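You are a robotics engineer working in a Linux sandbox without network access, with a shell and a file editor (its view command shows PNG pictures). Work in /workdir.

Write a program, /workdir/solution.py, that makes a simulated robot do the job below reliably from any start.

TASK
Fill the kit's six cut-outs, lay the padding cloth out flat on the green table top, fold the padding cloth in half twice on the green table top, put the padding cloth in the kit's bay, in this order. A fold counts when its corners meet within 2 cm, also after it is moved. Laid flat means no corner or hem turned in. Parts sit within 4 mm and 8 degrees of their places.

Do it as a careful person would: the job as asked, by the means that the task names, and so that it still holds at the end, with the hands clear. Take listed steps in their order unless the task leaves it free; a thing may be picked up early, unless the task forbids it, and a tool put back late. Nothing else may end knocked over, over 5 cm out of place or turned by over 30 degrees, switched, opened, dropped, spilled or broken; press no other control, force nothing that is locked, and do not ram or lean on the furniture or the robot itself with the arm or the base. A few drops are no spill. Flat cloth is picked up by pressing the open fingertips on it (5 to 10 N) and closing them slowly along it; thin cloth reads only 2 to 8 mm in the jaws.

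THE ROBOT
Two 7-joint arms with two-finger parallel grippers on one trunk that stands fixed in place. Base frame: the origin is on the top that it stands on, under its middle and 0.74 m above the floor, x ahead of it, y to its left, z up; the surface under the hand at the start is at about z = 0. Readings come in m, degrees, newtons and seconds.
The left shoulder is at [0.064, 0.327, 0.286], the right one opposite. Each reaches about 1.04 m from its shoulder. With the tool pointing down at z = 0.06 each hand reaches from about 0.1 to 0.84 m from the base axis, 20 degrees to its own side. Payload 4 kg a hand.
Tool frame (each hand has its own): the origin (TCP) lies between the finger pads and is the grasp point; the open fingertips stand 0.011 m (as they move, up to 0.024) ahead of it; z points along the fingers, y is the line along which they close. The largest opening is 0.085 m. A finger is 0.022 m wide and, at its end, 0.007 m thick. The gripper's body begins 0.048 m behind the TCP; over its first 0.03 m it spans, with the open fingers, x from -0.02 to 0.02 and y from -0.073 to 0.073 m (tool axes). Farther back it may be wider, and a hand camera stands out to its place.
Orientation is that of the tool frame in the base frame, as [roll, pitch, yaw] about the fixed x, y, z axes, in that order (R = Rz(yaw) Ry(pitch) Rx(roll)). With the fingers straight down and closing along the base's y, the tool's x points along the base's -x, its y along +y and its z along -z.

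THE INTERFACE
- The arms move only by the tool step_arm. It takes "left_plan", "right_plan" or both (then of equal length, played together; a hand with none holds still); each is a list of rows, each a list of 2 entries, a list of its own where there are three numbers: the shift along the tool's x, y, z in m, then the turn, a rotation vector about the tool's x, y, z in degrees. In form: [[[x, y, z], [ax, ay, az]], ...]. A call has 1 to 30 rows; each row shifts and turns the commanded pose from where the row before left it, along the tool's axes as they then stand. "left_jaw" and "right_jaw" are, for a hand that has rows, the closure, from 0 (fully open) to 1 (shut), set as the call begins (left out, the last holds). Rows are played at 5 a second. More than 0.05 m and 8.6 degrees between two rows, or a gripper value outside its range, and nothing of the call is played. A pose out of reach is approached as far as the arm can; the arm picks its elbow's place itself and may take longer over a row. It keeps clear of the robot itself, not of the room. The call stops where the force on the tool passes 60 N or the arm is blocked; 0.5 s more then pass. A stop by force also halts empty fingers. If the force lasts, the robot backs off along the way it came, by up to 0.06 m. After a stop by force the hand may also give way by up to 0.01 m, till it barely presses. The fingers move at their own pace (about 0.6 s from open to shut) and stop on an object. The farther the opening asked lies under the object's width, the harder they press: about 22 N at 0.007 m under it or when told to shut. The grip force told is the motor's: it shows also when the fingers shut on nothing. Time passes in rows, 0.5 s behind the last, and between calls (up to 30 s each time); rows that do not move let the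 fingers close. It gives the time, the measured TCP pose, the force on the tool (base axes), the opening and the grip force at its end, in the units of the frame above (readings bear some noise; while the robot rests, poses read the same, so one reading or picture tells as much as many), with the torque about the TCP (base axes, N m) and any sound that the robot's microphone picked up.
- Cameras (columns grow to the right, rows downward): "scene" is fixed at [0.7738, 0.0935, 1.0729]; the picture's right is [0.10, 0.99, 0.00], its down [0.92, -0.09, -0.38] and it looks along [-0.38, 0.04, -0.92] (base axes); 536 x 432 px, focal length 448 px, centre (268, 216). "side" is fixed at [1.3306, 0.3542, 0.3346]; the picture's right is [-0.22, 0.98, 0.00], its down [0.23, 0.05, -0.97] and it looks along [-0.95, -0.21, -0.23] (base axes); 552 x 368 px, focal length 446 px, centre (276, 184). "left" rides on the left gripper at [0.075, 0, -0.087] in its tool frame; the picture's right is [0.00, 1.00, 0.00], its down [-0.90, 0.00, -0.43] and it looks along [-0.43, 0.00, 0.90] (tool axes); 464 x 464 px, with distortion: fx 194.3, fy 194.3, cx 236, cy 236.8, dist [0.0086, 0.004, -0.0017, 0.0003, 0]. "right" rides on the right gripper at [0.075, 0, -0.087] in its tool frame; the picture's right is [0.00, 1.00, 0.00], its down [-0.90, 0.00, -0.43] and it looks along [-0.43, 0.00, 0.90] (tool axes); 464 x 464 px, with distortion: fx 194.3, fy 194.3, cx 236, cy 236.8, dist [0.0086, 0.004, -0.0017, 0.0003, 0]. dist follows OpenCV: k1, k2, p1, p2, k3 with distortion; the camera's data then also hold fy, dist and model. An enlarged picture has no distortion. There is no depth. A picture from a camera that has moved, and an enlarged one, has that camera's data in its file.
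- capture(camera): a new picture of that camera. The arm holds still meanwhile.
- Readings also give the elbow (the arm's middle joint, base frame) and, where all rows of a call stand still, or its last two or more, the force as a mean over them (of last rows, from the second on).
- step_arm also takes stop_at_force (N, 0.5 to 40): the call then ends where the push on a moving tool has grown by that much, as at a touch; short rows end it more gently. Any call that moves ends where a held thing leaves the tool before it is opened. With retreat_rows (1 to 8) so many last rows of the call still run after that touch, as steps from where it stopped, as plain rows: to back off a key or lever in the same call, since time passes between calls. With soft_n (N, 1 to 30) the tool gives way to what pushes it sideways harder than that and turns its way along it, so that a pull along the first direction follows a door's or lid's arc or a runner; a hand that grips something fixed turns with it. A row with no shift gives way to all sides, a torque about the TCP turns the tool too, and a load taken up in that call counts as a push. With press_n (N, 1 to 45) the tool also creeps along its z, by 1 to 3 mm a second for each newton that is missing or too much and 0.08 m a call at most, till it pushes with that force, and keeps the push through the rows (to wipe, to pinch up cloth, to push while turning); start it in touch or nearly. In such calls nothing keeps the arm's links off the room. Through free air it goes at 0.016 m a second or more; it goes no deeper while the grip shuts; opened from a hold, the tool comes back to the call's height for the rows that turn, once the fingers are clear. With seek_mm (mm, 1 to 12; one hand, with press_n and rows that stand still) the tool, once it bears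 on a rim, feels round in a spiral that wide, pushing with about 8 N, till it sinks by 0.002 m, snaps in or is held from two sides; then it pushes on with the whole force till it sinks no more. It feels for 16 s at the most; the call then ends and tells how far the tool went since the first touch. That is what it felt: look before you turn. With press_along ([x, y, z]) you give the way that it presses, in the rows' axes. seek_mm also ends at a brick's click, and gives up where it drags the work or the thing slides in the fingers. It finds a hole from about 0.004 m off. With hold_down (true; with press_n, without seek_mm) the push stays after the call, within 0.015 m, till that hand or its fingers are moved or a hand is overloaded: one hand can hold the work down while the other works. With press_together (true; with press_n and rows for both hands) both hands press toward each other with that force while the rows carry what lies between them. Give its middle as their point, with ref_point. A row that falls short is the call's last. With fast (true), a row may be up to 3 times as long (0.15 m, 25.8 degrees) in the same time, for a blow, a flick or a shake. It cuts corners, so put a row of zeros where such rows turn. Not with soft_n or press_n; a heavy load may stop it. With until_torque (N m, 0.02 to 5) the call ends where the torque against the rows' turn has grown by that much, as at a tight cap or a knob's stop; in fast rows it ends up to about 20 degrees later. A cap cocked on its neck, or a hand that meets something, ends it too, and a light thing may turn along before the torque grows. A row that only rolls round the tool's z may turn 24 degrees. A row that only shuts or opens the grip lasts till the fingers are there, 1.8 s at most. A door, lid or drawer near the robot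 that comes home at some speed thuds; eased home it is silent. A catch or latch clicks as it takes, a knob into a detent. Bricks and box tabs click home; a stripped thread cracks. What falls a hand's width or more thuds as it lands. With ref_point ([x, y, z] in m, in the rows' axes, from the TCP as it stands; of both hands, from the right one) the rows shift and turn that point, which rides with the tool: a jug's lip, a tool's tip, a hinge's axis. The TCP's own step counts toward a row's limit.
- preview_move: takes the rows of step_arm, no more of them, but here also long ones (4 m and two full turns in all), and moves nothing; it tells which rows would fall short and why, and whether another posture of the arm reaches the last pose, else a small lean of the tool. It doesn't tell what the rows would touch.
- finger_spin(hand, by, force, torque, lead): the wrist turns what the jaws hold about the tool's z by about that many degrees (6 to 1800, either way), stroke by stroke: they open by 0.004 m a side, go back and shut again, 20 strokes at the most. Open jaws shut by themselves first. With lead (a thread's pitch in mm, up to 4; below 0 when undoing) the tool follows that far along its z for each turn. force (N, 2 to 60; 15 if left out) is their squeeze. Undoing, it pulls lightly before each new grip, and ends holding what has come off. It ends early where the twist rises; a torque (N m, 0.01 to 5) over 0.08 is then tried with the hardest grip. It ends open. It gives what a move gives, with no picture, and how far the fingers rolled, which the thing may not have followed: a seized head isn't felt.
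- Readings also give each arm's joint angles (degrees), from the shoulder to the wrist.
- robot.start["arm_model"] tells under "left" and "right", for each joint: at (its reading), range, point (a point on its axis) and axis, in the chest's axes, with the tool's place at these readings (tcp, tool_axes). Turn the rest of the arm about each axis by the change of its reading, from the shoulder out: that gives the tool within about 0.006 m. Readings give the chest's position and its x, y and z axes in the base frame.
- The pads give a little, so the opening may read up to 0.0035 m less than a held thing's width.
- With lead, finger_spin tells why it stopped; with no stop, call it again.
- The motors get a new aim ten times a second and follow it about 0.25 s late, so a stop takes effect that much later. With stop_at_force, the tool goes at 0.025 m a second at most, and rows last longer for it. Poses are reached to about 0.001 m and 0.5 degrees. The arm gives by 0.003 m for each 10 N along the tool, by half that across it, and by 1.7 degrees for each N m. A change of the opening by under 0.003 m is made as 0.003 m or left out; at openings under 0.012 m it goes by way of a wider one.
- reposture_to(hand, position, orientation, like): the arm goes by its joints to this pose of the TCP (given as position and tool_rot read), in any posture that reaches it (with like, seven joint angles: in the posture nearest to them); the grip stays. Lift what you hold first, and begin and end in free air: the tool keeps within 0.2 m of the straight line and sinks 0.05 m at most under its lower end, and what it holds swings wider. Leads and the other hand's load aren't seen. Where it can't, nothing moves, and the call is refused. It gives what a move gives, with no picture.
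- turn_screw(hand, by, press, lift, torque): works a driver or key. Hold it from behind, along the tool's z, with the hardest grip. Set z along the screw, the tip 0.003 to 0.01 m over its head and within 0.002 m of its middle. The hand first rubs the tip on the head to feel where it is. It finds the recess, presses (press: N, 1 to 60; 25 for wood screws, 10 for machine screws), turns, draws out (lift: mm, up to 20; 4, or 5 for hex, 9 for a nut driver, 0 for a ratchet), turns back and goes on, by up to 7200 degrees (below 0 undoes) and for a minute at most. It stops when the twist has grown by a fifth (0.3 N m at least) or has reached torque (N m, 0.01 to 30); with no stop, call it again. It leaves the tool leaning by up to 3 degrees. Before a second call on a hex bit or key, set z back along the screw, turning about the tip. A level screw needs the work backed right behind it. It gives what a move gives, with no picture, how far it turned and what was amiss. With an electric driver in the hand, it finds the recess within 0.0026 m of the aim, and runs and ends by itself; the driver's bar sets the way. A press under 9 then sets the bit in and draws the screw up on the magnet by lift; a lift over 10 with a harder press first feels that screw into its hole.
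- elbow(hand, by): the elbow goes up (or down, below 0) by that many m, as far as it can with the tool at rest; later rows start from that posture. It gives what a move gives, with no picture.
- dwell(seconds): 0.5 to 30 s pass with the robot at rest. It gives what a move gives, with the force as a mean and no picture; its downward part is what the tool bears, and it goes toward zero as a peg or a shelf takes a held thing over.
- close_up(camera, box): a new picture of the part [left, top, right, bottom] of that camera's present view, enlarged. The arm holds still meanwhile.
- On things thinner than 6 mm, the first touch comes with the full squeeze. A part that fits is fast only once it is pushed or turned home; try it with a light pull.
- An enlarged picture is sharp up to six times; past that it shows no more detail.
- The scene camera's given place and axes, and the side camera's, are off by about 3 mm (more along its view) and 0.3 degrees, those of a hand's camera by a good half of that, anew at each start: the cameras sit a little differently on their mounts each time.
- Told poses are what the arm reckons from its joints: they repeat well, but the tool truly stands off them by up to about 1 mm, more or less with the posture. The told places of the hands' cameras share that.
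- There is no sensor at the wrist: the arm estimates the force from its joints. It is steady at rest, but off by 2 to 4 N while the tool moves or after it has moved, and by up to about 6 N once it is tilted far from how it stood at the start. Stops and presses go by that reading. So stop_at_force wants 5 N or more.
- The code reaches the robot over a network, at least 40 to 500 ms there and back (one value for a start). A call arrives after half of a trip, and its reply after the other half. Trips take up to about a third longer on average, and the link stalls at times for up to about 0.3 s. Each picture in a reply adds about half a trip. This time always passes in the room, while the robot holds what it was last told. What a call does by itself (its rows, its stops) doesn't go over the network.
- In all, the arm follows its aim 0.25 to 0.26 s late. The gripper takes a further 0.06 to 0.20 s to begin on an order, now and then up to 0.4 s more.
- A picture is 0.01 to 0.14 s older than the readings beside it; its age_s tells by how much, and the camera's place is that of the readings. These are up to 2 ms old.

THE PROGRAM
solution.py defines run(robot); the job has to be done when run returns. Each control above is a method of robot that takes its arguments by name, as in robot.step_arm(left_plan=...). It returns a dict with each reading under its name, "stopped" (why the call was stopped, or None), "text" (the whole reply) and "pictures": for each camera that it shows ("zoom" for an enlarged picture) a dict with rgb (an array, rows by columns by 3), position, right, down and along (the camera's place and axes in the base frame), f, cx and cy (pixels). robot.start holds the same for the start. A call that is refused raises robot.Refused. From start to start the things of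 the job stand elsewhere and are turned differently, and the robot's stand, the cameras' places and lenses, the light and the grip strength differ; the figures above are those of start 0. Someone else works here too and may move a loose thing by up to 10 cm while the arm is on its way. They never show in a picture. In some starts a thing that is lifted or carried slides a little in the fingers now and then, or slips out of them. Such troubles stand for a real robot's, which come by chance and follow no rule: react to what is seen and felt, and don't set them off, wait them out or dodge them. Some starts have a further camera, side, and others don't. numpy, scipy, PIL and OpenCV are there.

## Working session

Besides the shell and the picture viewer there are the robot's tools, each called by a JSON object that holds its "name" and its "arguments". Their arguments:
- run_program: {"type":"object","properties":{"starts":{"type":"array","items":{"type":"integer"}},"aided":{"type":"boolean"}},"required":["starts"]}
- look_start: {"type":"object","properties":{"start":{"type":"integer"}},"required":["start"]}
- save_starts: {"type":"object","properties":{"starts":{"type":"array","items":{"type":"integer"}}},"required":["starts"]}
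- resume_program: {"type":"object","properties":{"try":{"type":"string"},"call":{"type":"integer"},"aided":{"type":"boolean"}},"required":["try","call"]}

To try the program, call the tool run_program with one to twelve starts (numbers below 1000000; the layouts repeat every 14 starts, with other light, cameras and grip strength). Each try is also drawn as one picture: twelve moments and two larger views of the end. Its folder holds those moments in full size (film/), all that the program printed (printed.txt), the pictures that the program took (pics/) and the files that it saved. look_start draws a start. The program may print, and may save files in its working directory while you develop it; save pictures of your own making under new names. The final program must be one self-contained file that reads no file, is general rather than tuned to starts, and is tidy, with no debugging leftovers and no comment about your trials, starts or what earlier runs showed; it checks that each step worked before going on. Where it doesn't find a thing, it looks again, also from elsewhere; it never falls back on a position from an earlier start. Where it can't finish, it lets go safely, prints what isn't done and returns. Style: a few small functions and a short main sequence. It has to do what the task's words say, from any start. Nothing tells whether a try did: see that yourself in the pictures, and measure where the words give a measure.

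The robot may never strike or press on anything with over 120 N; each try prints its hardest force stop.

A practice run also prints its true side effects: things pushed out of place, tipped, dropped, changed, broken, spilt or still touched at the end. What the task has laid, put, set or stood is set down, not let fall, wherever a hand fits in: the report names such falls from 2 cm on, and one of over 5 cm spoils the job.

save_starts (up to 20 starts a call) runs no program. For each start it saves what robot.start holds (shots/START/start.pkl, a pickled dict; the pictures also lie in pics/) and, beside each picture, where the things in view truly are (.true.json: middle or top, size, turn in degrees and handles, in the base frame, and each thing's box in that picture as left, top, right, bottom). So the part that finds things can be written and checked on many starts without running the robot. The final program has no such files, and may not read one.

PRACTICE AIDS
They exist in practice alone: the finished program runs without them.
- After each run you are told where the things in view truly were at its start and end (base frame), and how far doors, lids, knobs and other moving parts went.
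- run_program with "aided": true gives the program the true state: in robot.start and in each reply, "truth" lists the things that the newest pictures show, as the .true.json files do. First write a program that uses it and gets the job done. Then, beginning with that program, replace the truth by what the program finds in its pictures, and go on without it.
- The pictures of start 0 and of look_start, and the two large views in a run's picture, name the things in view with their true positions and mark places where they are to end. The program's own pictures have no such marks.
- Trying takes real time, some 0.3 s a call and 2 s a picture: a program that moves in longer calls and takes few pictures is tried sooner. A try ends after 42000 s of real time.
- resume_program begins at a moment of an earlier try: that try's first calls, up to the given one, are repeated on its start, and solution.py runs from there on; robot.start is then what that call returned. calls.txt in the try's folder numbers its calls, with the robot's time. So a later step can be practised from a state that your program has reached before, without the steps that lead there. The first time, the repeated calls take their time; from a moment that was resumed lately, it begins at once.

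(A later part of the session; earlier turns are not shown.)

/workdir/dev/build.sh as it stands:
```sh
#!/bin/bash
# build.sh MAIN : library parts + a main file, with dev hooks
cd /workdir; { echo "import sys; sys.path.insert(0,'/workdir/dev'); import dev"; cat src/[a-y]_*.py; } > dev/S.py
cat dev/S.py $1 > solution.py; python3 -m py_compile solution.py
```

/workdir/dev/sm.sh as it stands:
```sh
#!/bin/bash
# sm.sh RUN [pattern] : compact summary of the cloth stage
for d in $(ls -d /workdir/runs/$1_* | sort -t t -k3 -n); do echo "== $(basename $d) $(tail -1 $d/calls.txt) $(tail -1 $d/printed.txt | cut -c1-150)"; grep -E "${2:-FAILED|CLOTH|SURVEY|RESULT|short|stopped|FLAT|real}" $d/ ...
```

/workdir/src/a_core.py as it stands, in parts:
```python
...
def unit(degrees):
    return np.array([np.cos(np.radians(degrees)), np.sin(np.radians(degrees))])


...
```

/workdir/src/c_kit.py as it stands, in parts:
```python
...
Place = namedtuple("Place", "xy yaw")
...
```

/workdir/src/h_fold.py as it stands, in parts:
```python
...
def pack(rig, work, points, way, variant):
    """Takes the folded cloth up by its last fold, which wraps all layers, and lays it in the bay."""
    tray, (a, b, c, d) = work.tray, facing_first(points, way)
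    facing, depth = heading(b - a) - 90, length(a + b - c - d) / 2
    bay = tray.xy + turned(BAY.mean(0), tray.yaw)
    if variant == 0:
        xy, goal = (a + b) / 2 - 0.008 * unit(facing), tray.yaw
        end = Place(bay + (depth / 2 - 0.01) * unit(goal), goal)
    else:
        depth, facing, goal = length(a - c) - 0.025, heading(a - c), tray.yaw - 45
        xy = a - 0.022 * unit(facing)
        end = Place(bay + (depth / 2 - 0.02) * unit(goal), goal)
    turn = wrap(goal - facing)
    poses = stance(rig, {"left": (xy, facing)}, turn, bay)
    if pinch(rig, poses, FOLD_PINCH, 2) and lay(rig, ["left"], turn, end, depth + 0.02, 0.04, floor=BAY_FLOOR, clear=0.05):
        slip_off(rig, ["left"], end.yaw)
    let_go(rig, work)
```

```bash
cd /workdir && python3 - <<'E'
p='src/h_fold.py'; s=open(p).read()
s=s.replace('end = Place(bay + (depth / 2 - 0.01) * unit(goal), goal)','end = Place(bay + 0.078 * unit(goal), goal)')
s=s.replace('end = Place(bay + (depth / 2 - 0.02) * unit(goal), goal)','end = Place(bay + (depth / 2) * unit(goal), goal)')
open(p,'w').write(s)
E
dev/build.sh dev/x7.py
```

```text
(no output)
```

{"name": "run_program", "arguments": {"starts": [0,1,2,3,4,5,7,8,9,10,12,13], "aided": true}}

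```text
start 0: the program ran to its end; ended at 951 s after 461 calls; force stops 0; side effects: none; picture: runs/063_start0/film.png
truly, at the start (base frame, m): lashing coil middle [0.396, -0.081, 0.013], turned -134.0 degrees; small cam buckle middle [0.424, 0.202, 0.01], turned -72.0 degrees; edge guard middle [0.487, 0.149, 0.018], turned -156.0 degrees; lashing coil middle [0.497, -0.009, 0.013], turned 40.0 degrees; small cam buckle middle [0.368, 0.095, 0.01], turned 47.0 degrees; edge guard middle [0.283, 0.094, 0.018], turned -145.0 degrees; padding cloth middle [0.198, -0.143, 0.019], its own corners [[0.172, -0.244, 0.007], [0.242, -0.173, 0.002], [0.282, -0.114, 0.001], [0.143, -0.093, 0.002]], 21% lying open; green table top top [0.276, 0.163, 0.0], turned 45.0 degrees; kit's bay top [0.54, 0.365, 0.004], turned 45.0 degrees; leaflet middle [0.362, 0.521, 0.133], turned 42.0 degrees; kit tray middle [0.594, 0.311, 0.012], turned 45.0 degrees
truly, at the end (base frame, m): lashing coil middle [0.598, 0.214, 0.029], turned -134.0 degrees; small cam buckle middle [0.65, 0.265, 0.026], turned 45.0 degrees; edge guard middle [0.746, 0.267, 0.042], turned 42.0 degrees; lashing coil middle [0.646, 0.166, 0.029], turned 18.0 degrees; small cam buckle middle [0.698, 0.216, 0.026], turned 45.0 degrees; edge guard middle [0.493, 0.101, 0.004], turned -127.0 degrees; padding cloth middle [0.371, 0.131, 0.009], its own corners [[0.408, 0.013, 0.001], [0.367, 0.018, 0.007], [0.35, 0.048, 0.001], [0.409, 0.065, 0.001]], 28% lying open; green table top top [0.276, 0.163, 0.0], turned 45.0 degrees; kit's bay top [0.54, 0.365, 0.004], turned 45.0 degrees; kit tray middle [0.594, 0.311, 0.012], turned 45.0 degrees; leaflet middle [0.362, 0.521, 0.133],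 turned 42.0 degrees

start 1: the program ran to its end; ended at 710 s after 388 calls; force stops 0; side effects: none; picture: runs/063_start1/film.png
truly, at the start (base frame, m): lashing coil middle [0.487, 0.115, 0.013], turned -172.0 degrees; small cam buckle middle [0.365, 0.107, 0.01], turned 15.0 degrees; edge guard middle [0.468, -0.074, 0.018], turned -124.0 degrees; lashing coil middle [0.368, 0.233, 0.013], turned 60.0 degrees; small cam buckle middle [0.398, 0.024, 0.01], turned 176.0 degrees; edge guard middle [0.591, 0.073, 0.018], turned -91.0 degrees; padding cloth middle [0.121, -0.167, 0.022], its own corners [[0.09, -0.264, 0.007], [0.153, -0.201, 0.002], [0.199, -0.129, 0.001], [0.06, -0.129, 0.001]], 19% lying open; green table top top [0.276, 0.163, 0.0], turned 45.0 degrees; kit's bay top [0.54, 0.365, 0.004], turned 45.0 degrees; leaflet middle [0.347, 0.513, 0.133], turned 50.0 degrees; kit tray middle [0.594, 0.311, 0.012], turned 45.0 degrees
truly, at the end (base frame, m): lashing coil middle [0.646, 0.165, 0.029], turned 159.0 degrees; small cam buckle middle [0.649, 0.264, 0.026], turned 45.0 degrees; edge guard middle [0.697, 0.312, 0.034], turned 45.0 degrees; lashing coil middle [0.599, 0.212, 0.029], turned 35.0 degrees; small cam buckle middle [0.698, 0.216, 0.026], turned 45.0 degrees; edge guard middle [0.745, 0.264, 0.034], turned 45.0 degrees; padding cloth middle [0.36, 0.091, 0.004], its own corners [[0.48, -0.042, 0.004], [0.413, -0.035, 0.001], [0.181, 0.158, 0.001], [0.217, 0.124, 0.006]], 56% lying open; green table top top [0.276, 0.163, 0.0], turned 45.0 degrees; kit's bay top [0.54, 0.365, 0.004], turned 45.0 degrees

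start 2: the program ran to its end; ended at 658 s after 329 calls; force stops 0; side effects: lk cloth on the floor; picture: runs/063_start2/film.png
truly, at the start (base frame, m): lashing coil middle [0.272, -0.099, 0.013], turned 132.0 degrees; small cam buckle middle [0.404, 0.258, 0.01], turned -103.0 degrees; edge guard middle [0.597, 0.06, 0.018], turned 175.0 degrees; lashing coil middle [0.449, 0.038, 0.013], turned 61.0 degrees; small cam buckle middle [0.395, 0.136, 0.01], turned -174.0 degrees; edge guard middle [0.478, -0.057, 0.018], turned -68.0 degrees; padding cloth middle [0.146, -0.069, 0.023], its own corners [[0.087, -0.166, 0.008], [0.177, -0.104, 0.009], [0.257, -0.032, 0.001], [0.088, -0.024, 0.001]], 24% lying open; green table top top [0.276, 0.163, 0.0], turned 45.0 degrees; kit's bay top [0.54, 0.365, 0.004], turned 45.0 degrees; leaflet middle [0.323, 0.475, 0.133], turned 44.0 degrees; kit tray middle [0.594, 0.311, 0.012], turned 45.0 degrees
truly, at the end (base frame, m): lashing coil middle [0.599, 0.214, 0.029], turned 147.0 degrees; small cam buckle middle [0.65, 0.265, 0.026], turned 45.0 degrees; edge guard middle [0.746, 0.264, 0.034], turned 46.0 degrees; lashing coil middle [0.647, 0.166, 0.029], turned 46.0 degrees; small cam buckle middle [0.698, 0.217, 0.026], turned 45.0 degrees; edge guard middle [0.698, 0.313, 0.034], turned 45.0 degrees; padding cloth middle [1.004, -0.693, -0.731], its own corners [[1.15, -0.722, -0.738], [0.932, -0.763, -0.724], [0.865, -0.762, -0.736], [1.032, -0.562, -0.739]], 45% lying open; green table top top [0.276, 0.163, 0.0], turned 45.0 degrees; kit's bay top [0.54, 0.365, 0.004], turned 45.0 degrees; kit tray middle [0.594, 0.311, 0.012], turned 45.0 degrees; leaflet middle [0.323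, 0.475, 0.133], turned 44.0 degrees

start 3: the program ran to its end; ended at 1036 s after 524 calls; force stops 0; side effects: none; picture: runs/063_start3/film.png
truly, at the start (base frame, m): lashing coil middle [0.368, 0.213, 0.013], turned -141.0 degrees; small cam buckle middle [0.326, 0.369, 0.01], turned 124.0 degrees; edge guard middle [0.485, 0.094, 0.018], turned -43.0 degrees; lashing coil middle [0.118, 0.136, 0.013], turned 160.0 degrees; small cam buckle middle [0.196, 0.33, 0.01], turned -97.0 degrees; edge guard middle [0.476, 0.227, 0.018], turned 156.0 degrees; padding cloth middle [0.261, -0.113, 0.018], its own corners [[0.325, -0.204, 0.004], [0.312, -0.101, 0.001], [0.286, -0.021, 0.001], [0.169, -0.121, 0.002]], 22% lying open; green table top top [0.18, 0.21, 0.0], turned 90.0 degrees; kit's bay top [0.224, 0.54, 0.004], turned 90.0 degrees; kit tray middle [0.3, 0.54, 0.012], turned 90.0 degrees
truly, at the end (base frame, m): lashing coil middle [0.439, 0.475, 0.029], turned 159.0 degrees; small cam buckle middle [0.44, 0.546, 0.026], turned 91.0 degrees; edge guard middle [0.372, 0.614, 0.034], turned 90.0 degrees; lashing coil middle [0.373, 0.475, 0.029], turned -113.0 degrees; small cam buckle middle [0.371, 0.546, 0.026], turned 90.0 degrees; edge guard middle [0.44, 0.614, 0.034], turned 90.0 degrees; padding cloth middle [0.32, 0.003, 0.002], its own corners [[0.16, 0.151, 0.01], [0.457, 0.141, 0.001], [0.48, -0.151, 0.001], [0.179, -0.147, 0.023]], 94% lying open; green table top top [0.18, 0.21, 0.0], turned 90.0 degrees; kit's bay top [0.224, 0.54, 0.004], turned 90.0 degrees; kit tray middle [0.3, 0.54, 0.012], turned 90.0 degrees

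start 4: the program ran to its end; ended at 1100 s after 622 calls; force stops 0; side effects: none; picture: runs/063_start4/film.png
truly, at the start (base frame, m): lashing coil middle [0.509, 0.104, 0.013], turned 129.0 degrees; small cam buckle middle [0.34, 0.132, 0.01], turned -16.0 degrees; edge guard middle [0.486, -0.018, 0.018], turned 13.0 degrees; lashing coil middle [0.379, 0.256, 0.013], turned -100.0 degrees; small cam buckle middle [0.436, 0.079, 0.01], turned -143.0 degrees; edge guard middle [0.334, 0.036, 0.018], turned 63.0 degrees; padding cloth middle [0.167, -0.138, 0.021], its own corners [[0.11, -0.229, 0.006], [0.203, -0.184, 0.001], [0.263, -0.138, 0.001], [0.111, -0.067, 0.001]], 22% lying open; green table top top [0.276, 0.163, 0.0], turned 45.0 degrees; kit's bay top [0.54, 0.365, 0.004], turned 45.0 degrees; kit tray middle [0.594, 0.311, 0.012], turned 45.0 degrees; leaflet middle [0.396, 0.585, 0.133], turned 41.0 degrees
truly, at the end (base frame, m): lashing coil middle [0.645, 0.166, 0.029], turned 54.0 degrees; small cam buckle middle [0.649, 0.265, 0.026], turned 45.0 degrees; edge guard middle [0.745, 0.266, 0.034], turned 45.0 degrees; lashing coil middle [0.598, 0.214, 0.029], turned -149.0 degrees; small cam buckle middle [0.697, 0.218, 0.026], turned 45.0 degrees; edge guard middle [0.698, 0.313, 0.034], turned 45.0 degrees; padding cloth middle [0.348, 0.044, 0.012], its own corners [[0.366, -0.169, 0.019], [0.374, 0.047, 0.001], [0.262, 0.203, 0.001], [0.308, 0.016, 0.004]], 31% lying open; green table top top [0.276, 0.163, 0.0], turned 45.0 degrees; kit's bay top [0.54, 0.365, 0.004], turned 45.0 degrees; kit tray middle [0.594, 0.311, 0.012], turned 45.0 degrees

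start 5: the program ran to its end; ended at 1706 s after 780 calls; force stops 0; side effects: none; picture: runs/063_start5/film.png
truly, at the start (base frame, m): lashing coil middle [0.341, -0.062, 0.013], turned -38.0 degrees; small cam buckle middle [0.601, 0.069, 0.01], turned -159.0 degrees; edge guard middle [0.186, 0.062, 0.018], turned -162.0 degrees; lashing coil middle [0.351, 0.047, 0.013], turned -44.0 degrees; small cam buckle middle [0.403, 0.187, 0.01], turned -38.0 degrees; edge guard middle [0.447, 0.035, 0.018], turned 69.0 degrees; padding cloth middle [0.12, -0.141, 0.019], its own corners [[0.095, -0.249, 0.005], [0.162, -0.186, 0.002], [0.2, -0.114, 0.001], [0.063, -0.093, 0.001]], 23% lying open; green table top top [0.276, 0.163, 0.0], turned 45.0 degrees; kit's bay top [0.54, 0.365, 0.004], turned 45.0 degrees; leaflet middle [0.346, 0.546, 0.133], turned 43.0 degrees; kit tray middle [0.594, 0.311, 0.012], turned 45.0 degrees
truly, at the end (base frame, m): lashing coil middle [0.599, 0.214, 0.029], turned -37.0 degrees; small cam buckle middle [0.65, 0.264, 0.026], turned 44.0 degrees; edge guard middle [0.605, 0.426, 0.023], turned -31.0 degrees; lashing coil middle [0.646, 0.166, 0.029], turned -44.0 degrees; small cam buckle middle [0.697, 0.217, 0.026], turned 44.0 degrees; edge guard middle [0.746, 0.265, 0.034], turned 44.0 degrees; padding cloth middle [0.595, 0.386, 0.027], its own corners [[0.523, 0.407, 0.005], [0.487, 0.393, 0.005], [0.485, 0.409, 0.009], [0.522, 0.36, 0.006]], 23% lying open; green table top top [0.276, 0.163, 0.0], turned 45.0 degrees; kit's bay top [0.54, 0.365, 0.004], turned 45.0 degrees; leaflet middle [0.346, 0.546, 0.133], turned 43.0 degrees; kit tray middle [0.594, 0.311, 0.012], turned 45.0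 degrees

start 7: the program ran to its end; ended at 1423 s after 711 calls; force stops 0; side effects: none; picture: runs/063_start7/film.png
truly, at the start (base frame, m): lashing coil middle [0.572, 0.062, 0.013], turned 118.0 degrees; small cam buckle middle [0.273, 0.035, 0.01], turned -6.0 degrees; edge guard middle [0.44, 0.181, 0.018], turned 156.0 degrees; lashing coil middle [0.367, 0.122, 0.013], turned 69.0 degrees; small cam buckle middle [0.36, -0.013, 0.01], turned -59.0 degrees; edge guard middle [0.467, 0.093, 0.018], turned 22.0 degrees; padding cloth middle [0.186, -0.1, 0.019], its own corners [[0.198, -0.21, 0.009], [0.24, -0.13, 0.001], [0.261, -0.043, 0.001], [0.109, -0.061, 0.002]], 23% lying open; green table top top [0.276, 0.163, 0.0], turned 45.0 degrees; kit's bay top [0.54, 0.365, 0.004], turned 45.0 degrees; leaflet middle [0.293, 0.488, 0.133], turned 52.0 degrees; kit tray middle [0.594, 0.311, 0.012], turned 45.0 degrees
truly, at the end (base frame, m): lashing coil middle [0.646, 0.165, 0.029], turned 43.0 degrees; small cam buckle middle [0.65, 0.265, 0.026], turned 44.0 degrees; edge guard middle [0.745, 0.264, 0.034], turned 45.0 degrees; lashing coil middle [0.598, 0.214, 0.029], turned 20.0 degrees; small cam buckle middle [0.697, 0.215, 0.026], turned 45.0 degrees; edge guard middle [0.698, 0.313, 0.034], turned 45.0 degrees; padding cloth middle [0.419, 0.107, 0.008], its own corners [[0.472, -0.027, 0.005], [0.286, 0.128, 0.001], [0.274, 0.108, 0.006], [0.44, -0.015, 0.001]], 40% lying open; green table top top [0.276, 0.163, 0.0], turned 45.0 degrees; kit's bay top [0.54, 0.365, 0.004], turned 45.0 degrees; leaflet middle [0.301, 0.489, 0.133], turned 54.0 degrees; kit tray middle [0.594, 0.311, 0.012], turned 45.0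 degrees

start 8: the program ran to its end; ended at 1533 s after 722 calls; force stops 0; side effects: none; picture: runs/063_start8/film.png
truly, at the start (base frame, m): lashing coil middle [0.463, 0.028, 0.013], turned 35.0 degrees; small cam buckle middle [0.4, 0.174, 0.01], turned -170.0 degrees; edge guard middle [0.5, 0.13, 0.018], turned -56.0 degrees; lashing coil middle [0.373, 0.075, 0.013], turned 145.0 degrees; small cam buckle middle [0.381, -0.042, 0.01], turned 111.0 degrees; edge guard middle [0.583, 0.091, 0.018], turned -56.0 degrees; padding cloth middle [0.136, -0.145, 0.019], its own corners [[0.139, -0.246, 0.006], [0.188, -0.146, 0.001], [0.203, -0.087, 0.012], [0.084, -0.097, 0.001]], 20% lying open; green table top top [0.276, 0.163, 0.0], turned 45.0 degrees; kit's bay top [0.54, 0.365, 0.004], turned 45.0 degrees; leaflet middle [0.317, 0.495, 0.133], turned 45.0 degrees; kit tray middle [0.594, 0.311, 0.012], turned 45.0 degrees
truly, at the end (base frame, m): lashing coil middle [0.647, 0.165, 0.029], turned 36.0 degrees; small cam buckle middle [0.65, 0.265, 0.026], turned 45.0 degrees; edge guard middle [0.697, 0.312, 0.034], turned 45.0 degrees; lashing coil middle [0.598, 0.215, 0.029], turned 85.0 degrees; small cam buckle middle [0.697, 0.217, 0.026], turned 45.0 degrees; edge guard middle [0.746, 0.264, 0.034], turned 45.0 degrees; padding cloth middle [0.313, 0.028, 0.009], its own corners [[0.266, -0.176, 0.006], [0.439, -0.005, 0.021], [0.291, 0.242, 0.008], [0.417, 0.045, 0.005]], 45% lying open; green table top top [0.276, 0.163, 0.0], turned 45.0 degrees; kit's bay top [0.54, 0.365, 0.004], turned 45.0 degrees; leaflet middle [0.317, 0.495, 0.133], turned 45.0 degrees; kit tray middle [0.594, 0.311, 0.012], turned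 45.0 degrees

start 9: the program ran to its end; ended at 826 s after 416 calls; force stops 0; side effects: none; picture: runs/063_start9/film.png
truly, at the start (base frame, m): lashing coil middle [0.503, 0.079, 0.013], turned 40.0 degrees; small cam buckle middle [0.311, 0.114, 0.01], turned 154.0 degrees; edge guard middle [0.472, -0.031, 0.018], turned 153.0 degrees; lashing coil middle [0.284, 0.01, 0.013], turned 104.0 degrees; small cam buckle middle [0.399, -0.109, 0.01], turned -139.0 degrees; edge guard middle [0.481, 0.172, 0.018], turned 38.0 degrees; padding cloth middle [0.162, -0.167, 0.019], its own corners [[0.137, -0.269, 0.006], [0.202, -0.201, 0.001], [0.242, -0.104, 0.001], [0.064, -0.124, 0.001]], 25% lying open; green table top top [0.276, 0.163, 0.0], turned 45.0 degrees; kit's bay top [0.54, 0.365, 0.004], turned 45.0 degrees; kit tray middle [0.594, 0.311, 0.012], turned 45.0 degrees; leaflet middle [0.318, 0.511, 0.133], turned 49.0 degrees
truly, at the end (base frame, m): lashing coil middle [0.646, 0.165, 0.029], turned 25.0 degrees; small cam buckle middle [0.649, 0.264, 0.026], turned 45.0 degrees; edge guard middle [0.698, 0.312, 0.034], turned 45.0 degrees; lashing coil middle [0.597, 0.213, 0.029], turned 104.0 degrees; small cam buckle middle [0.698, 0.215, 0.026], turned 45.0 degrees; edge guard middle [0.745, 0.264, 0.034], turned 45.0 degrees; padding cloth middle [0.346, 0.165, 0.005], its own corners [[0.329, 0.067, 0.001], [0.317, 0.07, 0.001], [0.356, 0.057, 0.001], [0.36, 0.057, 0.003]], 27% lying open; green table top top [0.276, 0.163, 0.0], turned 45.0 degrees; kit's bay top [0.54, 0.365, 0.004], turned 45.0 degrees; leaflet middle [0.318, 0.511, 0.133], turned 49.0 degrees; kit tray middle [0.594, 0.311, 0.012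], turned 45.0 degrees

start 10: the program ran to its end; ended at 1419 s after 774 calls; force stops 0; side effects: none; picture: runs/063_start10/film.png
truly, at the start (base frame, m): lashing coil middle [0.393, 0.048, 0.013], turned -27.0 degrees; small cam buckle middle [0.545, 0.123, 0.01], turned 92.0 degrees; edge guard middle [0.252, -0.107, 0.018], turned -47.0 degrees; lashing coil middle [0.171, 0.151, 0.013], turned -49.0 degrees; small cam buckle middle [0.336, 0.121, 0.01], turned -166.0 degrees; edge guard middle [0.43, 0.223, 0.018], turned -177.0 degrees; padding cloth middle [0.153, -0.123, 0.023], its own corners [[0.11, -0.205, 0.009], [0.194, -0.164, 0.001], [0.25, -0.079, 0.03], [0.088, -0.075, 0.003]], 22% lying open; green table top top [0.276, 0.163, 0.0], turned 45.0 degrees; kit's bay top [0.54, 0.365, 0.004], turned 45.0 degrees; leaflet middle [0.359, 0.525, 0.133], turned 47.0 degrees; kit tray middle [0.594, 0.311, 0.012], turned 45.0 degrees
truly, at the end (base frame, m): lashing coil middle [0.646, 0.167, 0.029], turned -42.0 degrees; small cam buckle middle [0.698, 0.217, 0.026], turned 45.0 degrees; edge guard middle [0.696, 0.313, 0.034], turned 45.0 degrees; lashing coil middle [0.599, 0.214, 0.029], turned -61.0 degrees; small cam buckle middle [0.665, 0.262, 0.034], turned 52.0 degrees; edge guard middle [0.747, 0.265, 0.034], turned 45.0 degrees; padding cloth middle [0.576, 0.368, 0.014], its own corners [[0.483, 0.395, 0.005], [0.491, 0.377, 0.031], [0.468, 0.346, 0.014], [0.497, 0.352, 0.005]], 26% lying open; green table top top [0.276, 0.163, 0.0], turned 45.0 degrees; kit's bay top [0.54, 0.365, 0.004], turned 45.0 degrees; leaflet middle [0.359, 0.525, 0.133], turned 47.0 degrees; kit tray middle [0.594,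 0.311, 0.012], turned 45.0 degrees

start 12: the program ran to its end; ended at 1051 s after 546 calls; force stops 0; side effects: none; picture: runs/063_start12/film.png
truly, at the start (base frame, m): lashing coil middle [0.582, 0.028, 0.013], turned 34.0 degrees; small cam buckle middle [0.339, 0.238, 0.01], turned -117.0 degrees; edge guard middle [0.484, 0.169, 0.018], turned 58.0 degrees; lashing coil middle [0.416, 0.09, 0.013], turned 34.0 degrees; small cam buckle middle [0.384, -0.038, 0.01], turned 72.0 degrees; edge guard middle [0.272, 0.083, 0.018], turned -133.0 degrees; padding cloth middle [0.203, -0.084, 0.022], its own corners [[0.136, -0.167, 0.007], [0.233, -0.132, 0.001], [0.299, -0.092, 0.001], [0.157, -0.015, 0.001]], 21% lying open; green table top top [0.276, 0.163, 0.0], turned 45.0 degrees; kit's bay top [0.54, 0.365, 0.004], turned 45.0 degrees; leaflet middle [0.383, 0.561, 0.133], turned 41.0 degrees; kit tray middle [0.594, 0.311, 0.012], turned 45.0 degrees
truly, at the end (base frame, m): lashing coil middle [0.647, 0.165, 0.029], turned 19.0 degrees; small cam buckle middle [0.698, 0.216, 0.026], turned 45.0 degrees; edge guard middle [0.746, 0.264, 0.034], turned 45.0 degrees; lashing coil middle [0.598, 0.214, 0.029], turned 19.0 degrees; small cam buckle middle [0.649, 0.265, 0.026], turned 45.0 degrees; edge guard middle [0.697, 0.311, 0.034], turned 45.0 degrees; padding cloth middle [0.562, 0.372, 0.018], its own corners [[0.47, 0.371, 0.018], [0.467, 0.377, 0.02], [0.483, 0.392, 0.005], [0.464, 0.39, 0.006]], 22% lying open; green table top top [0.276, 0.163, 0.0], turned 45.0 degrees; kit's bay top [0.54, 0.365, 0.004], turned 45.0 degrees; leaflet middle [0.383, 0.561, 0.133], turned 41.0 degrees; kit tray middle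 [0.594, 0.311, 0.012], turned 45.0 degrees

start 13: the program ran to its end; ended at 1240 s after 579 calls; force stops 0; side effects: none; picture: runs/063_start13/film.png
truly, at the start (base frame, m): lashing coil middle [0.233, 0.25, 0.013], turned -151.0 degrees; small cam buckle middle [0.475, 0.165, 0.01], turned -175.0 degrees; edge guard middle [0.552, 0.05, 0.018], turned -114.0 degrees; lashing coil middle [0.566, 0.281, 0.013], turned -61.0 degrees; small cam buckle middle [0.467, 0.052, 0.01], turned -164.0 degrees; edge guard middle [0.382, 0.096, 0.018], turned -41.0 degrees; padding cloth middle [0.441, -0.08, 0.024], its own corners [[0.484, -0.185, 0.005], [0.497, -0.083, 0.001], [0.475, 0.017, 0.001], [0.378, -0.087, 0.001]], 20% lying open; green table top top [0.28, 0.21, 0.0], turned 90.0 degrees; kit's bay top [0.324, 0.54, 0.004], turned 90.0 degrees; kit tray middle [0.4, 0.54, 0.012], turned 90.0 degrees; leaflet middle [0.09, 0.625, 0.133], turned 93.0 degrees
truly, at the end (base frame, m): lashing coil middle [0.472, 0.474, 0.029], turned -135.0 degrees; small cam buckle middle [0.472, 0.546, 0.026], turned 90.0 degrees; edge guard middle [0.54, 0.615, 0.034], turned 89.0 degrees; lashing coil middle [0.539, 0.474, 0.029], turned -62.0 degrees; small cam buckle middle [0.539, 0.546, 0.026], turned 90.0 degrees; edge guard middle [0.473, 0.615, 0.034], turned 90.0 degrees; padding cloth middle [0.353, -0.012, 0.002], its own corners [[0.509, 0.123, 0.001], [0.459, -0.134, 0.008], [0.196, -0.164, 0.001], [0.205, 0.127, 0.001]], 95% lying open; green table top top [0.28, 0.21, 0.0], turned 90.0 degrees; kit's bay top [0.324, 0.54, 0.004], turned 90.0 degrees; kit tray middle [0.4, 0.54, 0.012], turned 90.0 degrees
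```

```bash
cd /workdir && dev/sm.sh 063 "FAILED|SURVEY|RESULT|short|stopped|FLAT calls|trailing" 105
```

```text
== 063_start0 461 950.4 s close_up 
  294    stopped: stopped in row 11 (left hand): the held thing left the tool; the commanded pose is now 
  322    stopped: stopped in row 2 (left hand): the held thing left the tool; the commanded pose is now t
  390 FAILED no loose guard was found
  421   # SURVEY 0 area 0.20 open 0.21 top 0.056 sides [100 71 141 154] diag [170 127]
  441    stopped: stopped in row 1 (left hand): the held thing left the tool; the commanded pose is now t
  462   # SURVEY 1 area 0.20 open 0.21 top 0.053 sides [92 63 142 172] diag [155 133]
  506 trailing [0.3716 0.0083] 97.8 0.2919 c1@1mm [61.89 -35.91]
  549 trailing [0.3189 0.2102] 79.95 0.3545 c3@40mm [46.01 -33.93]
  598   # SURVEY 2 area 0.62 open 0.61 top 0.029 sides [277 262 131 294] diag [177 371]
  667   # SURVEY 3 area 0.96 open 0.94 top 0.034 sides [289 305 294 295] diag [423 414]
  815 FLAT calls [403]
  883 RESULT fold1 [15 27]
  950 RESULT fold2 max 68
  950 FAILED bad fold2
== 063_start1 388 710.1 s close_up 
  284   # SURVEY 0 area 0.18 open 0.19 top 0.057 sides [89 85 139 138] diag [174 118]
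  320 trailing [ 0.3916 -0.0017] 61.82 0.2943 c0@6mm [48.98 -12.85]
  360 trailing [0.3686 0.2405] 33.26 0.389 c2@3mm [-1.137 -34.39]
  404   # SURVEY 1 area 0.55 open 0.57 top 0.023 sides [292 308 243 291] diag [437 67]
  473   # SURVEY 2 area 0.99 open 0.97 top 0.009 sides [313 307 306 310] diag [440 434]
  505 FLAT calls [281]
  710 RESULT fold1 [50 67]
  710 FAILED bad fold1
== 063_start2 329 658.1 s capture 
  342   # SURVEY 0 area 0.22 open 0.24 top 0.071 sides [109 108 169 142] diag [217 120]
  376 trailing [0.3431 0.05  ] 53.49 0.2494 c2@10mm [26.22 -27.28]
  426 trailing [0.3459 0.1962] 94.39 0.3375 c0@2mm [40.13 -54.26]
  477 trailing [ 0.3301 -0.0601] 59.59 0.3605 c2@12mm [17.13 -42.45]
  527   # SURVEY 1 area 0.48 open 0.49 top 0.031 sides [253 128 259 285] diag [370 164]
  571    short right 0.01962 [0.5537 0.0704 0.0326] None at [  0.5672   0.0562   0.0323 230.4017  -1.4773
  595   # SURVEY 2 area 0.96 open 0.95 top 0.021 sides [307 305 274 283] diag [426 398]
  617    short right 0.01382 [0.6073 0.0641 0.3   ] None at [  0.5977   0.0676   0.2907 267.9991  -3.5127
  619    stopped: stopped in row 7 (left hand): the arm was blocked; the commanded pose is now the measur
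  658 FAILED the cloth was not found
== 063_start3 524 1036.3 s step_arm 
  260    short right 0.02756 [0.1463 0.3111 0.088 ] 200.1 at [  0.1672   0.3051   0.105  199.8003   0.007
  262    short right 0.02816 [0.1459 0.3105 0.088 ] 200.1 at [  0.1674   0.305    0.1053 199.8003   0.007
  421   # SURVEY 0 area 0.22 open 0.22 top 0.062 sides [104 84 154 177] diag [187 144]
  440    stopped: stopped in row 3 (left hand): the held thing left the tool; the commanded pose is now t
  459   # SURVEY 1 area 0.21 open 0.22 top 0.062 sides [104 83 157 189] diag [186 154]
  498 trailing [ 0.371 -0.007] 53.37 0.2287 c2@51mm [32.41 -20.96]
  536 trailing [0.3935 0.083 ] 39.85 0.3067 c0@2mm [39.2 -0.6544]
  574 trailing [ 0.4085 -0.1681] 67.58 0.3927 c2@10mm [56.75 -10.83]
  619   # SURVEY 2 area 0.51 open 0.52 top 0.031 sides [265 287 211 254] diag [430 93]
  652 trailing [ 0.2898 -0.0818] 82.93 0.3049 c0@2mm [20.76 -62.17]
  692 trailing [0.2546 0.1611] 62.21 0.3911 c2@2mm [37.74 -24.47]
  746   # SURVEY 3 area 0.53 open 0.55 top 0.022 sides [301 248 303 307] diag [431 58]
  813   # SURVEY 4 area 0.96 open 0.95 top 0.023 sides [299 278 297 308] diag [432 402]
  874    stopped: stopped in row 3 (left hand): the held thing left the tool; the commanded pose is now t
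  896   # SURVEY 5 area 0.85 open 0.92 top 0.018 sides [281 287 303 300] diag [417 410]
  960   # SURVEY 6 area 0.94 open 0.93 top 0.017 sides [290 278 307 309] diag [432 403]
 1036 FAILED the cloth could not be laid out flat
== 063_start4 622 1100.1 s step_arm 
  283   # SURVEY 0 area 0.22 open 0.22 top 0.061 sides [103 76 168 162] diag [178 149]
  314 trailing [ 0.3645 -0.0287] 82.25 0.3275 c0@2mm [51.09 -31.17]
  349 trailing [0.3604 0.2279] 79.5 0.3666 c2@1mm [56.64 -22.86]
  392   # SURVEY 1 area 0.36 open 0.37 top 0.042 sides [293 177 121 274] diag [385 87]
  430 trailing [0.3366 0.135 ] 67.72 0.2766 c0@1mm [-14.4 -82.12]
  472 trailing [ 0.3416 -0.0244] 78.26 0.3237 c2@38mm [15.56 -62.7]
  509 trailing [0.2695 0.182 ] 113.3 0.3347 c0@19mm [46.54 -66.77]
  546   # SURVEY 2 area 0.45 open 0.46 top 0.032 sides [234 245 168 180] diag [332 124]
  575    stopped: stopped in row 4 (right hand): the held thing left the tool; the commanded pose is now 
  599   # SURVEY 3 area 0.31 open 0.31 top 0.052 sides [37 55 215 165] diag [66 163]
  629 trailing [0.4549 0.0259] 91.21 0.2902 c1@4mm [18.35 -72.87]
  665 trailing [0.2869 0.1628] 95.05 0.3108 c3@67mm [45.82 -49.23]
  708 trailing [ 0.3298 -0.0111] 86 0.3098 c1@2mm [51.62 -34.38]
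  750   # SURVEY 4 area 0.39 open 0.39 top 0.039 sides [280 130 221 95] diag [171 296]
  810   # SURVEY 5 area 0.89 open 0.88 top 0.02 sides [299 284 298 247] diag [407 391]
  887 trailing [0.3804 0.1486] 56.51 0.2903 c0@2mm [8.663 -47.84]
  930 trailing [0.3994 0.0132] 120 0.2872 c2@56mm [92.55 -27.47]
  970 trailing [0.3654 0.161 ] 114 0.302 c0@16mm [57.58 -56.42]
 1007   # SURVEY 6 area 0.35 open 0.36 top 0.04 sides [173 141 244 164] diag [312 135]
 1038 trailing [0.3805 0.0558] 69.49 0.2448 c0@10mm [9.98 -59.51]
 1080 trailing [0.2711 0.2179] 98.22 0.3682 c2@9mm [74.25 -23.97]
 1100 FAILED the cloth could not be laid out flat
== 063_start5 780 1705.4 s step_arm 
  273    stopped: stopped in row 9 (left hand): the held thing left the tool; the commanded pose is now t
  380 FAILED no loose guard was found
  409   # SURVEY 0 area 0.22 open 0.23 top 0.062 sides [92 81 139 159] diag [171 136]
  472   # SURVEY 1 area 0.19 open 0.2 top 0.061 sides [20 106 42 62] diag [101 72]
  512 trailing [ 0.3615 -0.0036] 90.31 0.3028 c2@1mm [68.66 -21.64]
  555 trailing [0.3747 0.222 ] 46.38 0.3633 c0@7mm [32.94 -13.45]
  602   # SURVEY 2 area 0.47 open 0.48 top 0.043 sides [93 298 284 287] diag [360 195]
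  670   # SURVEY 3 area 0.86 open 0.86 top 0.042 sides [236 287 312 305] diag [393 409]
  809   # SURVEY 4 area 0.91 open 0.91 top 0.042 sides [308 304 297 285] diag [423 421]
 1063   # SURVEY 5 area 0.91 open 0.9 top 0.042 sides [279 303 310 289] diag [431 403]
 1204   # SURVEY 6 area 0.93 open 0.92 top 0.036 sides [298 303 299 303] diag [433 417]
 1500 FLAT calls [693]
 1584 RESULT fold1 [8 10]
 1628    short right 0.0138 [0.269  0.1191 0.032 ] 229.8 at [  0.2739   0.1265   0.0426 229.5208  -7.5752
 1629    short right 0.01393 [0.2693 0.1304 0.0426] None at [  0.265    0.1222   0.0322 229.7717  -5.5347
 1634    short right 0.1027 [0.26   0.1367 0.3   ] None at [  0.2623   0.1398   0.1974 229.9047   0.1207 
 1635    short right 0.7253 [ 0.5526 -0.5049  0.36  ] 180 at [  0.2625   0.1397   0.1974 229.9055   0.044
 1649 RESULT fold2 max 42
 1702 RESULT bay max 61
== 063_start7 711 1422.9 s close_up 
  227    stopped: stopped in row 2 (left hand): the held thing left the tool; the commanded pose is now t
  319   # SURVEY 0 area 0.22 open 0.23 top 0.061 sides [91 89 153 174] diag [179 148]
  351 trailing [ 0.3128 -0.0125] 74.11 0.3136 c2@15mm [69.36 -4.749]
  396 trailing [0.3781 0.2387] 50.46 0.3802 c0@1mm [12.07 -38.39]
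  442   # SURVEY 1 area 0.44 open 0.45 top 0.033 sides [194 278 207 273] diag [414 86]
  512   # SURVEY 2 area 0.95 open 0.93 top 0.022 sides [288 301 270 229] diag [392 373]
  676   # SURVEY 3 area 1.00 open 0.98 top 0.026 sides [294 294 285 287] diag [438 380]
  778   # SURVEY 4 area 0.98 open 0.96 top 0.021 sides [296 302 284 285] diag [440 383]
  876   # SURVEY 5 area 1.01 open 0.98 top 0.022 sides [302 304 287 288] diag [444 389]
  976   # SURVEY 6 area 0.96 open 0.94 top 0.018 sides [305 306 310 290] diag [434 422]
 1042 FLAT calls [520]
 1201 RESULT fold1 [13 26]
 1423 RESULT fold2 max 242
 1423 FAILED bad fold2
== 063_start8 722 1532.4 s step_arm 
  315   # SURVEY 0 area 0.19 open 0.2 top 0.064 sides [111 62 120 159] diag [172 115]
  357 trailing [0.3 0.1] 87.24 0.2055 c0@3mm [69.59 -17.65]
  402 trailing [0.4386 0.1813] 84.88 0.3334 c2@17mm [7.169 -77.71]
  449 trailing [ 0.2756 -0.0395] 71.82 0.3484 c0@4mm [9.234 -62.59]
  498   # SURVEY 1 area 0.33 open 0.36 top 0.043 sides [115 254 146 221] diag [367 110]
  546 trailing [0.4138 0.1408] 66.2 0.2868 c0@6mm [5.639 -60.56]
  594 trailing [ 0.4194 -0.0077] 113.3 0.3115 c2@74mm [56.33 -56.95]
  635 trailing [0.422  0.1103] 106.1 0.26 c0@10mm [60.22 -45.85]
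  681   # SURVEY 2 area 0.25 open 0.27 top 0.041 sides [222 96 211 63] diag [271 161]
  721 trailing [0.483  0.1684] 87.35 0.1817 c0@115mm [72.57 -14.79]
  769 trailing [0.3444 0.1409] 58.4 0.2817 c2@13mm [61.43 3.031]
  817 trailing [ 0.3421 -0.056 ] 68.9 0.3545 c0@14mm [40.33 -28.57]
  873   # SURVEY 3 area 0.44 open 0.45 top 0.028 sides [226 274 244 142] diag [382 136]
  914 trailing [ 0.3021 -0.0167] 25.73 0.3199 c2@2mm [21.94 -3.788]
  964 trailing [0.3758 0.2061] 98.06 0.347 c0@50mm [32.39 -65.67]
 1010 trailing [ 0.3771 -0.0062] 95.11 0.3067 c2@61mm [77.43 -17.68]
 1059   # SURVEY 4 area 0.31 open 0.32 top 0.031 sides [195 111 163 162] diag [278 53]
 1094 trailing [0.3952 0.0628] 84.1 0.2385 c0@43mm [79.18 -4.927]
 1140 trailing [0.3163 0.1322] 83.34 0.2771 c2@62mm [62.96 -20.37]
 1184 trailing [ 0.3511 -0.042 ] 57.01 0.3407 c0@5mm [29.85 -27.17]
 1231   # SURVEY 5 area 0.34 open 0.35 top 0.04 sides [184 130 147 161] diag [302 25]
 1273 trailing [0.3488 0.0797] 100.5 0.2208 c0@67mm [28.1 -72.44]
 1325 trailing [ 0.3877 -0.017 ] 94.1 0.3173 c2@32mm [44.26 -49.84]
 1370 trailing [0.3981 0.1948] 80.63 0.3369 c0@4mm [22.73 -57.9]
 1414   # SURVEY 6 area 0.30 open 0.32 top 0.038 sides [175 232 252 152] diag [372 24]
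 1454 trailing [0.4305 0.0351] 58.01 0.2745 c0@2mm [79.49 21.47]
 1502 trailing [0.3971 0.2457] 84.17 0.3877 c2@8mm [36.28 -47.9]
 1532 FAILED the cloth could not be laid out flat
== 063_start9 416 825.8 s step_arm 
  314   # SURVEY 0 area 0.25 open 0.25 top 0.058 sides [94 105 179 162] diag [196 158]
  352 trailing [0.3457 0.0509] 85.64 0.2484 c0@2mm [61.71 -23.93]
  398 trailing [0.3114 0.2216] 45.52 0.3648 c2@2mm [7.439 -38.08]
  446   # SURVEY 1 area 0.48 open 0.49 top 0.041 sides [299 250 311 296] diag [394 61]
  488    short right 0.01413 [0.5544 0.0692 0.0266] None at [  0.5637   0.0586   0.0263 216.3     -0.8288
  515   # SURVEY 2 area 1.00 open 0.99 top 0.019 sides [311 314 307 302] diag [442 430]
  548 FLAT calls [280]
  616 RESULT fold1 [6 16]
  781 RESULT fold2 max 49
  821 RESULT bay max 45
== 063_start10 774 1419.3 s step_arm 
  120    stopped: stopped in row 14 (left hand): the held thing left the tool; the commanded pose is now 
  240    stopped: stopped in row 6 (left hand): the held thing left the tool; the commanded pose is now t
  318 FAILED no loose buckle was found
  430   # SURVEY 0 area 0.22 open 0.23 top 0.072 sides [94 62 165 133] diag [155 139]
  476 trailing [0.3587 0.0455] 83.94 0.1872 c0@1mm [27.03 -56.91]
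  517 trailing [ 0.4335 -0.0051] 88.19 0.3147 c2@129mm [62.31 -25.89]
  554 trailing [0.3874 0.1534] 84.41 0.2951 c1@3mm [51.84 -32.57]
  597   # SURVEY 1 area 0.29 open 0.3 top 0.037 sides [28 257 83 170] diag [249 182]
  632 trailing [0.3091 0.063 ] 83.79 0.2392 c1@94mm [5.383 -78.41]
  674 trailing [0.3489 0.1594] 88.2 0.2993 c2@2mm [68.54 -19.66]
  712 trailing [ 0.3917 -0.053 ] 77.09 0.354 c0@9mm [57.86 -19.23]
  760   # SURVEY 2 area 0.49 open 0.5 top 0.045 sides [233 285 240 149] diag [366 123]
  793    short right 0.01359 [ 0.3105 -0.1433  0.305 ] 225.2 at [  0.3011  -0.1335   0.3041 225.3421   8.
  798    stopped: stopped in row 17 (left hand): the arm was blocked; the commanded pose is now the measu
  820   # SURVEY 3 area 0.85 open 0.85 top 0.023 sides [300 274 241 278] diag [425 340]
  918   # SURVEY 4 area 0.91 open 0.9 top 0.02 sides [295 260 275 273] diag [422 356]
  995    short left 0.01724 [0.1401 0.0853 0.0322] None at [  0.1299   0.0991   0.0308 231.9318   1.4021 
 1015   # SURVEY 5 area 0.92 open 0.9 top 0.019 sides [297 244 274 276] diag [422 345]
 1111   # SURVEY 6 area 0.96 open 0.95 top 0.016 sides [293 297 306 308] diag [435 415]
 1206 FLAT calls [662]
 1263 RESULT fold1 [10 19]
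 1370 RESULT fold2 max 34
 1416 RESULT bay max 52
== 063_start12 546 1050.4 s step_arm 
  165    stopped: stopped in row 3 (left hand): the held thing left the tool; the commanded pose is now t
  298   # SURVEY 0 area 0.21 open 0.21 top 0.061 sides [103 77 162 154] diag [180 140]
  333 trailing [ 0.3893 -0.0433] 90.99 0.3435 c2@1mm [42.54 -48.45]
  377 trailing [0.2932 0.2341] 73.79 0.381 c0@30mm [44.75 -29.04]
  424   # SURVEY 1 area 0.46 open 0.47 top 0.031 sides [190 277 294 248] diag [394 66]
  460    stopped: stopped in row 2 (left hand): the held thing left the tool; the commanded pose is now t
  497   # SURVEY 2 area 0.26 open 0.27 top 0.051 sides [194 96 83 61] diag [103 166]
  536 trailing [ 0.3723 -0.0209] 95.55 0.3205 c3@42mm [53.32 -42.23]
  574 trailing [0.3817 0.1973] 83.79 0.3394 c1@9mm [48.93 -34.86]
  615 trailing [ 0.3975 -0.0461] 102.9 0.3468 c3@13mm [57.49 -45.46]
  644    stopped: stopped in row 3 (right hand): the held thing left the tool; the commanded pose is now 
  662   # SURVEY 3 area 0.43 open 0.44 top 0.037 sides [244 195 171 124] diag [52 366]
  694 trailing [ 0.3535 -0.0422] 89.71 0.3409 c1@10mm [48.88 -40.83]
  734 trailing [0.3659 0.2442] 102.7 0.3841 c3@7mm [43.61 -59.08]
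  780   # SURVEY 4 area 0.50 open 0.51 top 0.029 sides [278 232 189 299] diag [147 400]
  845   # SURVEY 5 area 0.99 open 0.97 top 0.013 sides [296 311 311 307] diag [434 432]
  878 FLAT calls [460]
  937 RESULT fold1 [10 14]
  999 RESULT fold2 max 79
 1047 RESULT bay max 28
== 063_start13 579 1239.5 s step_arm 
  390   # SURVEY 0 area 0.17 open 0.2 top 0.074 sides [103 102 142 144] diag [202 119]
  438 trailing [ 0.3755 -0.0153] 119.8 0.2053 c0@11mm [74.4 -45.35]
  484 trailing [ 0.3174 -0.0431] 104.9 0.2672 c3@68mm [25.25 -79.67]
  525 trailing [0.4209 0.0916] 90.76 0.3164 c1@30mm [32.58 -58.18]
  570   # SURVEY 1 area 0.31 open 0.32 top 0.036 sides [69 167 125 227] diag [103 285]
  610 trailing [0.2488 0.0346] 95.06 0.2798 c3@76mm [64.04 -31.02]
  656 trailing [ 0.2967 -0.0848] 48.37 0.3121 c1@10mm [10.8 -37.57]
  698 trailing [0.3616 0.1425] 104.1 0.3625 c3@15mm [62.21 -41.88]
  749   # SURVEY 2 area 0.51 open 0.51 top 0.031 sides [284 308 203 283] diag [84 378]
  813   # SURVEY 3 area 1.00 open 0.98 top 0.02 sides [314 311 297 307] diag [437 432]
  951   # SURVEY 4 area 0.99 open 0.97 top 0.015 sides [300 260 308 311] diag [427 406]
 1053   # SURVEY 5 area 0.99 open 0.97 top 0.015 sides [294 276 291 302] diag [435 386]
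 1153   # SURVEY 6 area 0.98 open 0.96 top 0.017 sides [283 264 263 301] diag [414 369]
 1236    short left 0.01389 [0.4928 0.1517 0.0288] None at [  0.4927   0.1655   0.0272 179.9955   0.3999 
 1236    short right 0.01472 [ 0.4932 -0.1516  0.0294] None at [  0.4927  -0.1662   0.0276 183.0039   0.2
 1240 FAILED the cloth could not be laid out flat
```

```bash
cd /workdir && for s in 1 9 12; do echo == $s; sed -n '/FLAT calls/,$p' runs/063_start$s/log.txt | grep -E "pinched \[|fold at|hang|laid|released|FLAT \(" | sed -E 's/\[0\.[0-9]+ -?0\.[0-9]+\]//g; s/ e \[.*//; s/ open .*//' | cut -c1-110; done; ROW=1 python3 dev/vw.py 8 240 cloth,peek '063_start1@-8:' '063_start9@-8:' '063_start12@-8:'
```

```text
== 1
  505   # FLAT (138 -344 4) (450 -366 1) (474 -53 1) (163 -35 6)
  505 fold at  130.8 [n [-156.  157.  158. -154.]
  529   pinched [[left 0 26.4  130.8] [right 0.0024 33 [ 0.4462 -0.0259] 130.8]]
  550 fold at  135.2 [n [-141.  141.  151. -149.]
  575   pinched [[left 0.0004 32.9  135.2] [right 0.0024 33 [ 0.4472 -0.0267] 135.5]]
  598 fold at [0.351  0.0666] 136.4 [n [-123.  123.  143. -139.]
  631   pinched [[left 0 25.9  136.4] [right 0.0033 4.8 [ 0.4492 -0.0263] 136]]
  654 fold at  140.7 [n [-107.  106.  153. -150.]
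  682   pinched [[left 0.0035 5.7  140.6] [right 0.0024 32.8 [ 0.452  -0.0289] 141]]
  686   # hang (206 -379 67) (258 -317 1) (155 -28 40) (169 -74 31)
  690   # laid (309 -370 4) (267 -317 1) (240 -16 2) (242 -65 7)
  693   # released (310 -369 4) (267 -317 1) (240 -16 1) (241 -66 6)
== 9
  548   # FLAT (141 -344 1) (161 -35 2) (474 -51 1) (453 -360 10)
  548 fold at  131.8 [n [-157. -155.  159.  156.]
  584   pinched [[left 0.0025 43.8  131.8] [right 0.0025 43.5 [ 0.4473 -0.023 ] 131.8]]
  590   # hang (211 -349 14) (246 -42 17) (255 -37 17) (231 -346 19)
  594   # laid (253 -354 1) (268 -42 5) (283 -34 7) (257 -349 1)
  598   # released (254 -353 1) (268 -42 5) (282 -35 7) (258 -349 1)
  616 fold at  -137 [n [-159.  152.  160. -155.]
  647   pinched [[left 0.0021 43.8 [0.42   0.1388] 222.8] [right 0.0021 44.2 [0.334  0.0595] 223.2]]
  670 fold at  -138.6 [n [-144.  138.  147. -148.]
  696   pinched [[left 0.0029 43.8  221.5] [right 0.0032 43.3  221.5]]
  719 fold at  -140.4 [n [-110.  126.  138. -137.]
  751   pinched [[left 0.0076 16.4  219.7] [right 0.0036 44.3  219.4]]
  755   # hang (248 -295 53) (261 -268 52) (276 -272 29) (270 -288 29)
  759   # laid (262 -206 1) (267 -181 1) (286 -219 1) (284 -226 1)
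  762   # released (264 -205 1) (268 -179 1) (286 -218 1) (285 -226 1)
  806   pinched [[left 0.0025 43.5 [0.351  0.2475] 177.9]]
== 12
  878   # FLAT (464 -352 3) (151 -351 8) (153 -39 13) (465 -42 10)
  878 fold at  134.5 [n [ 159. -154. -154.  157.]
  907   pinched [[left 0.0024 22.9  134.8] [right 0.0024 23.1 [ 0.4519 -0.0197] 134.5]]
  913   # hang (237 -351 19) (214 -350 17) (207 -39 17) (236 -40 18)
  917   # laid (269 -356 4) (260 -354 2) (260 -38 19) (266 -38 6)
  920   # released (269 -356 4) (260 -353 2) (260 -39 19) (266 -40 6)
  937 fold at  -134.5 [n [-159. -156.  158.  157.]
  969   pinched [[left 0.0033 22.4  225.3] [right 0.0059 7.8  225.7]]
  973   # hang (281 -278 9) (275 -284 14) (270 -256 19) (281 -274 10)
  977   # laid (276 -245 4) (269 -247 3) (277 -170 1) (288 -238 8)
  980   # released (281 -243 4) (275 -245 3) (280 -167 1) (293 -236 7)
 1023   pinched [[left 0.0035 4.2  184.6]]
 1031   # hang (539 -17 25) (540 -12 27) (607 -46 16) (576 -35 7)
 1035   # laid (598 -69 18) (600 -63 21) (619 -64 5) (604 -52 8)
 1038   # released (595 -70 18) (597 -64 20) (619 -64 5) (604 -52 6)
```

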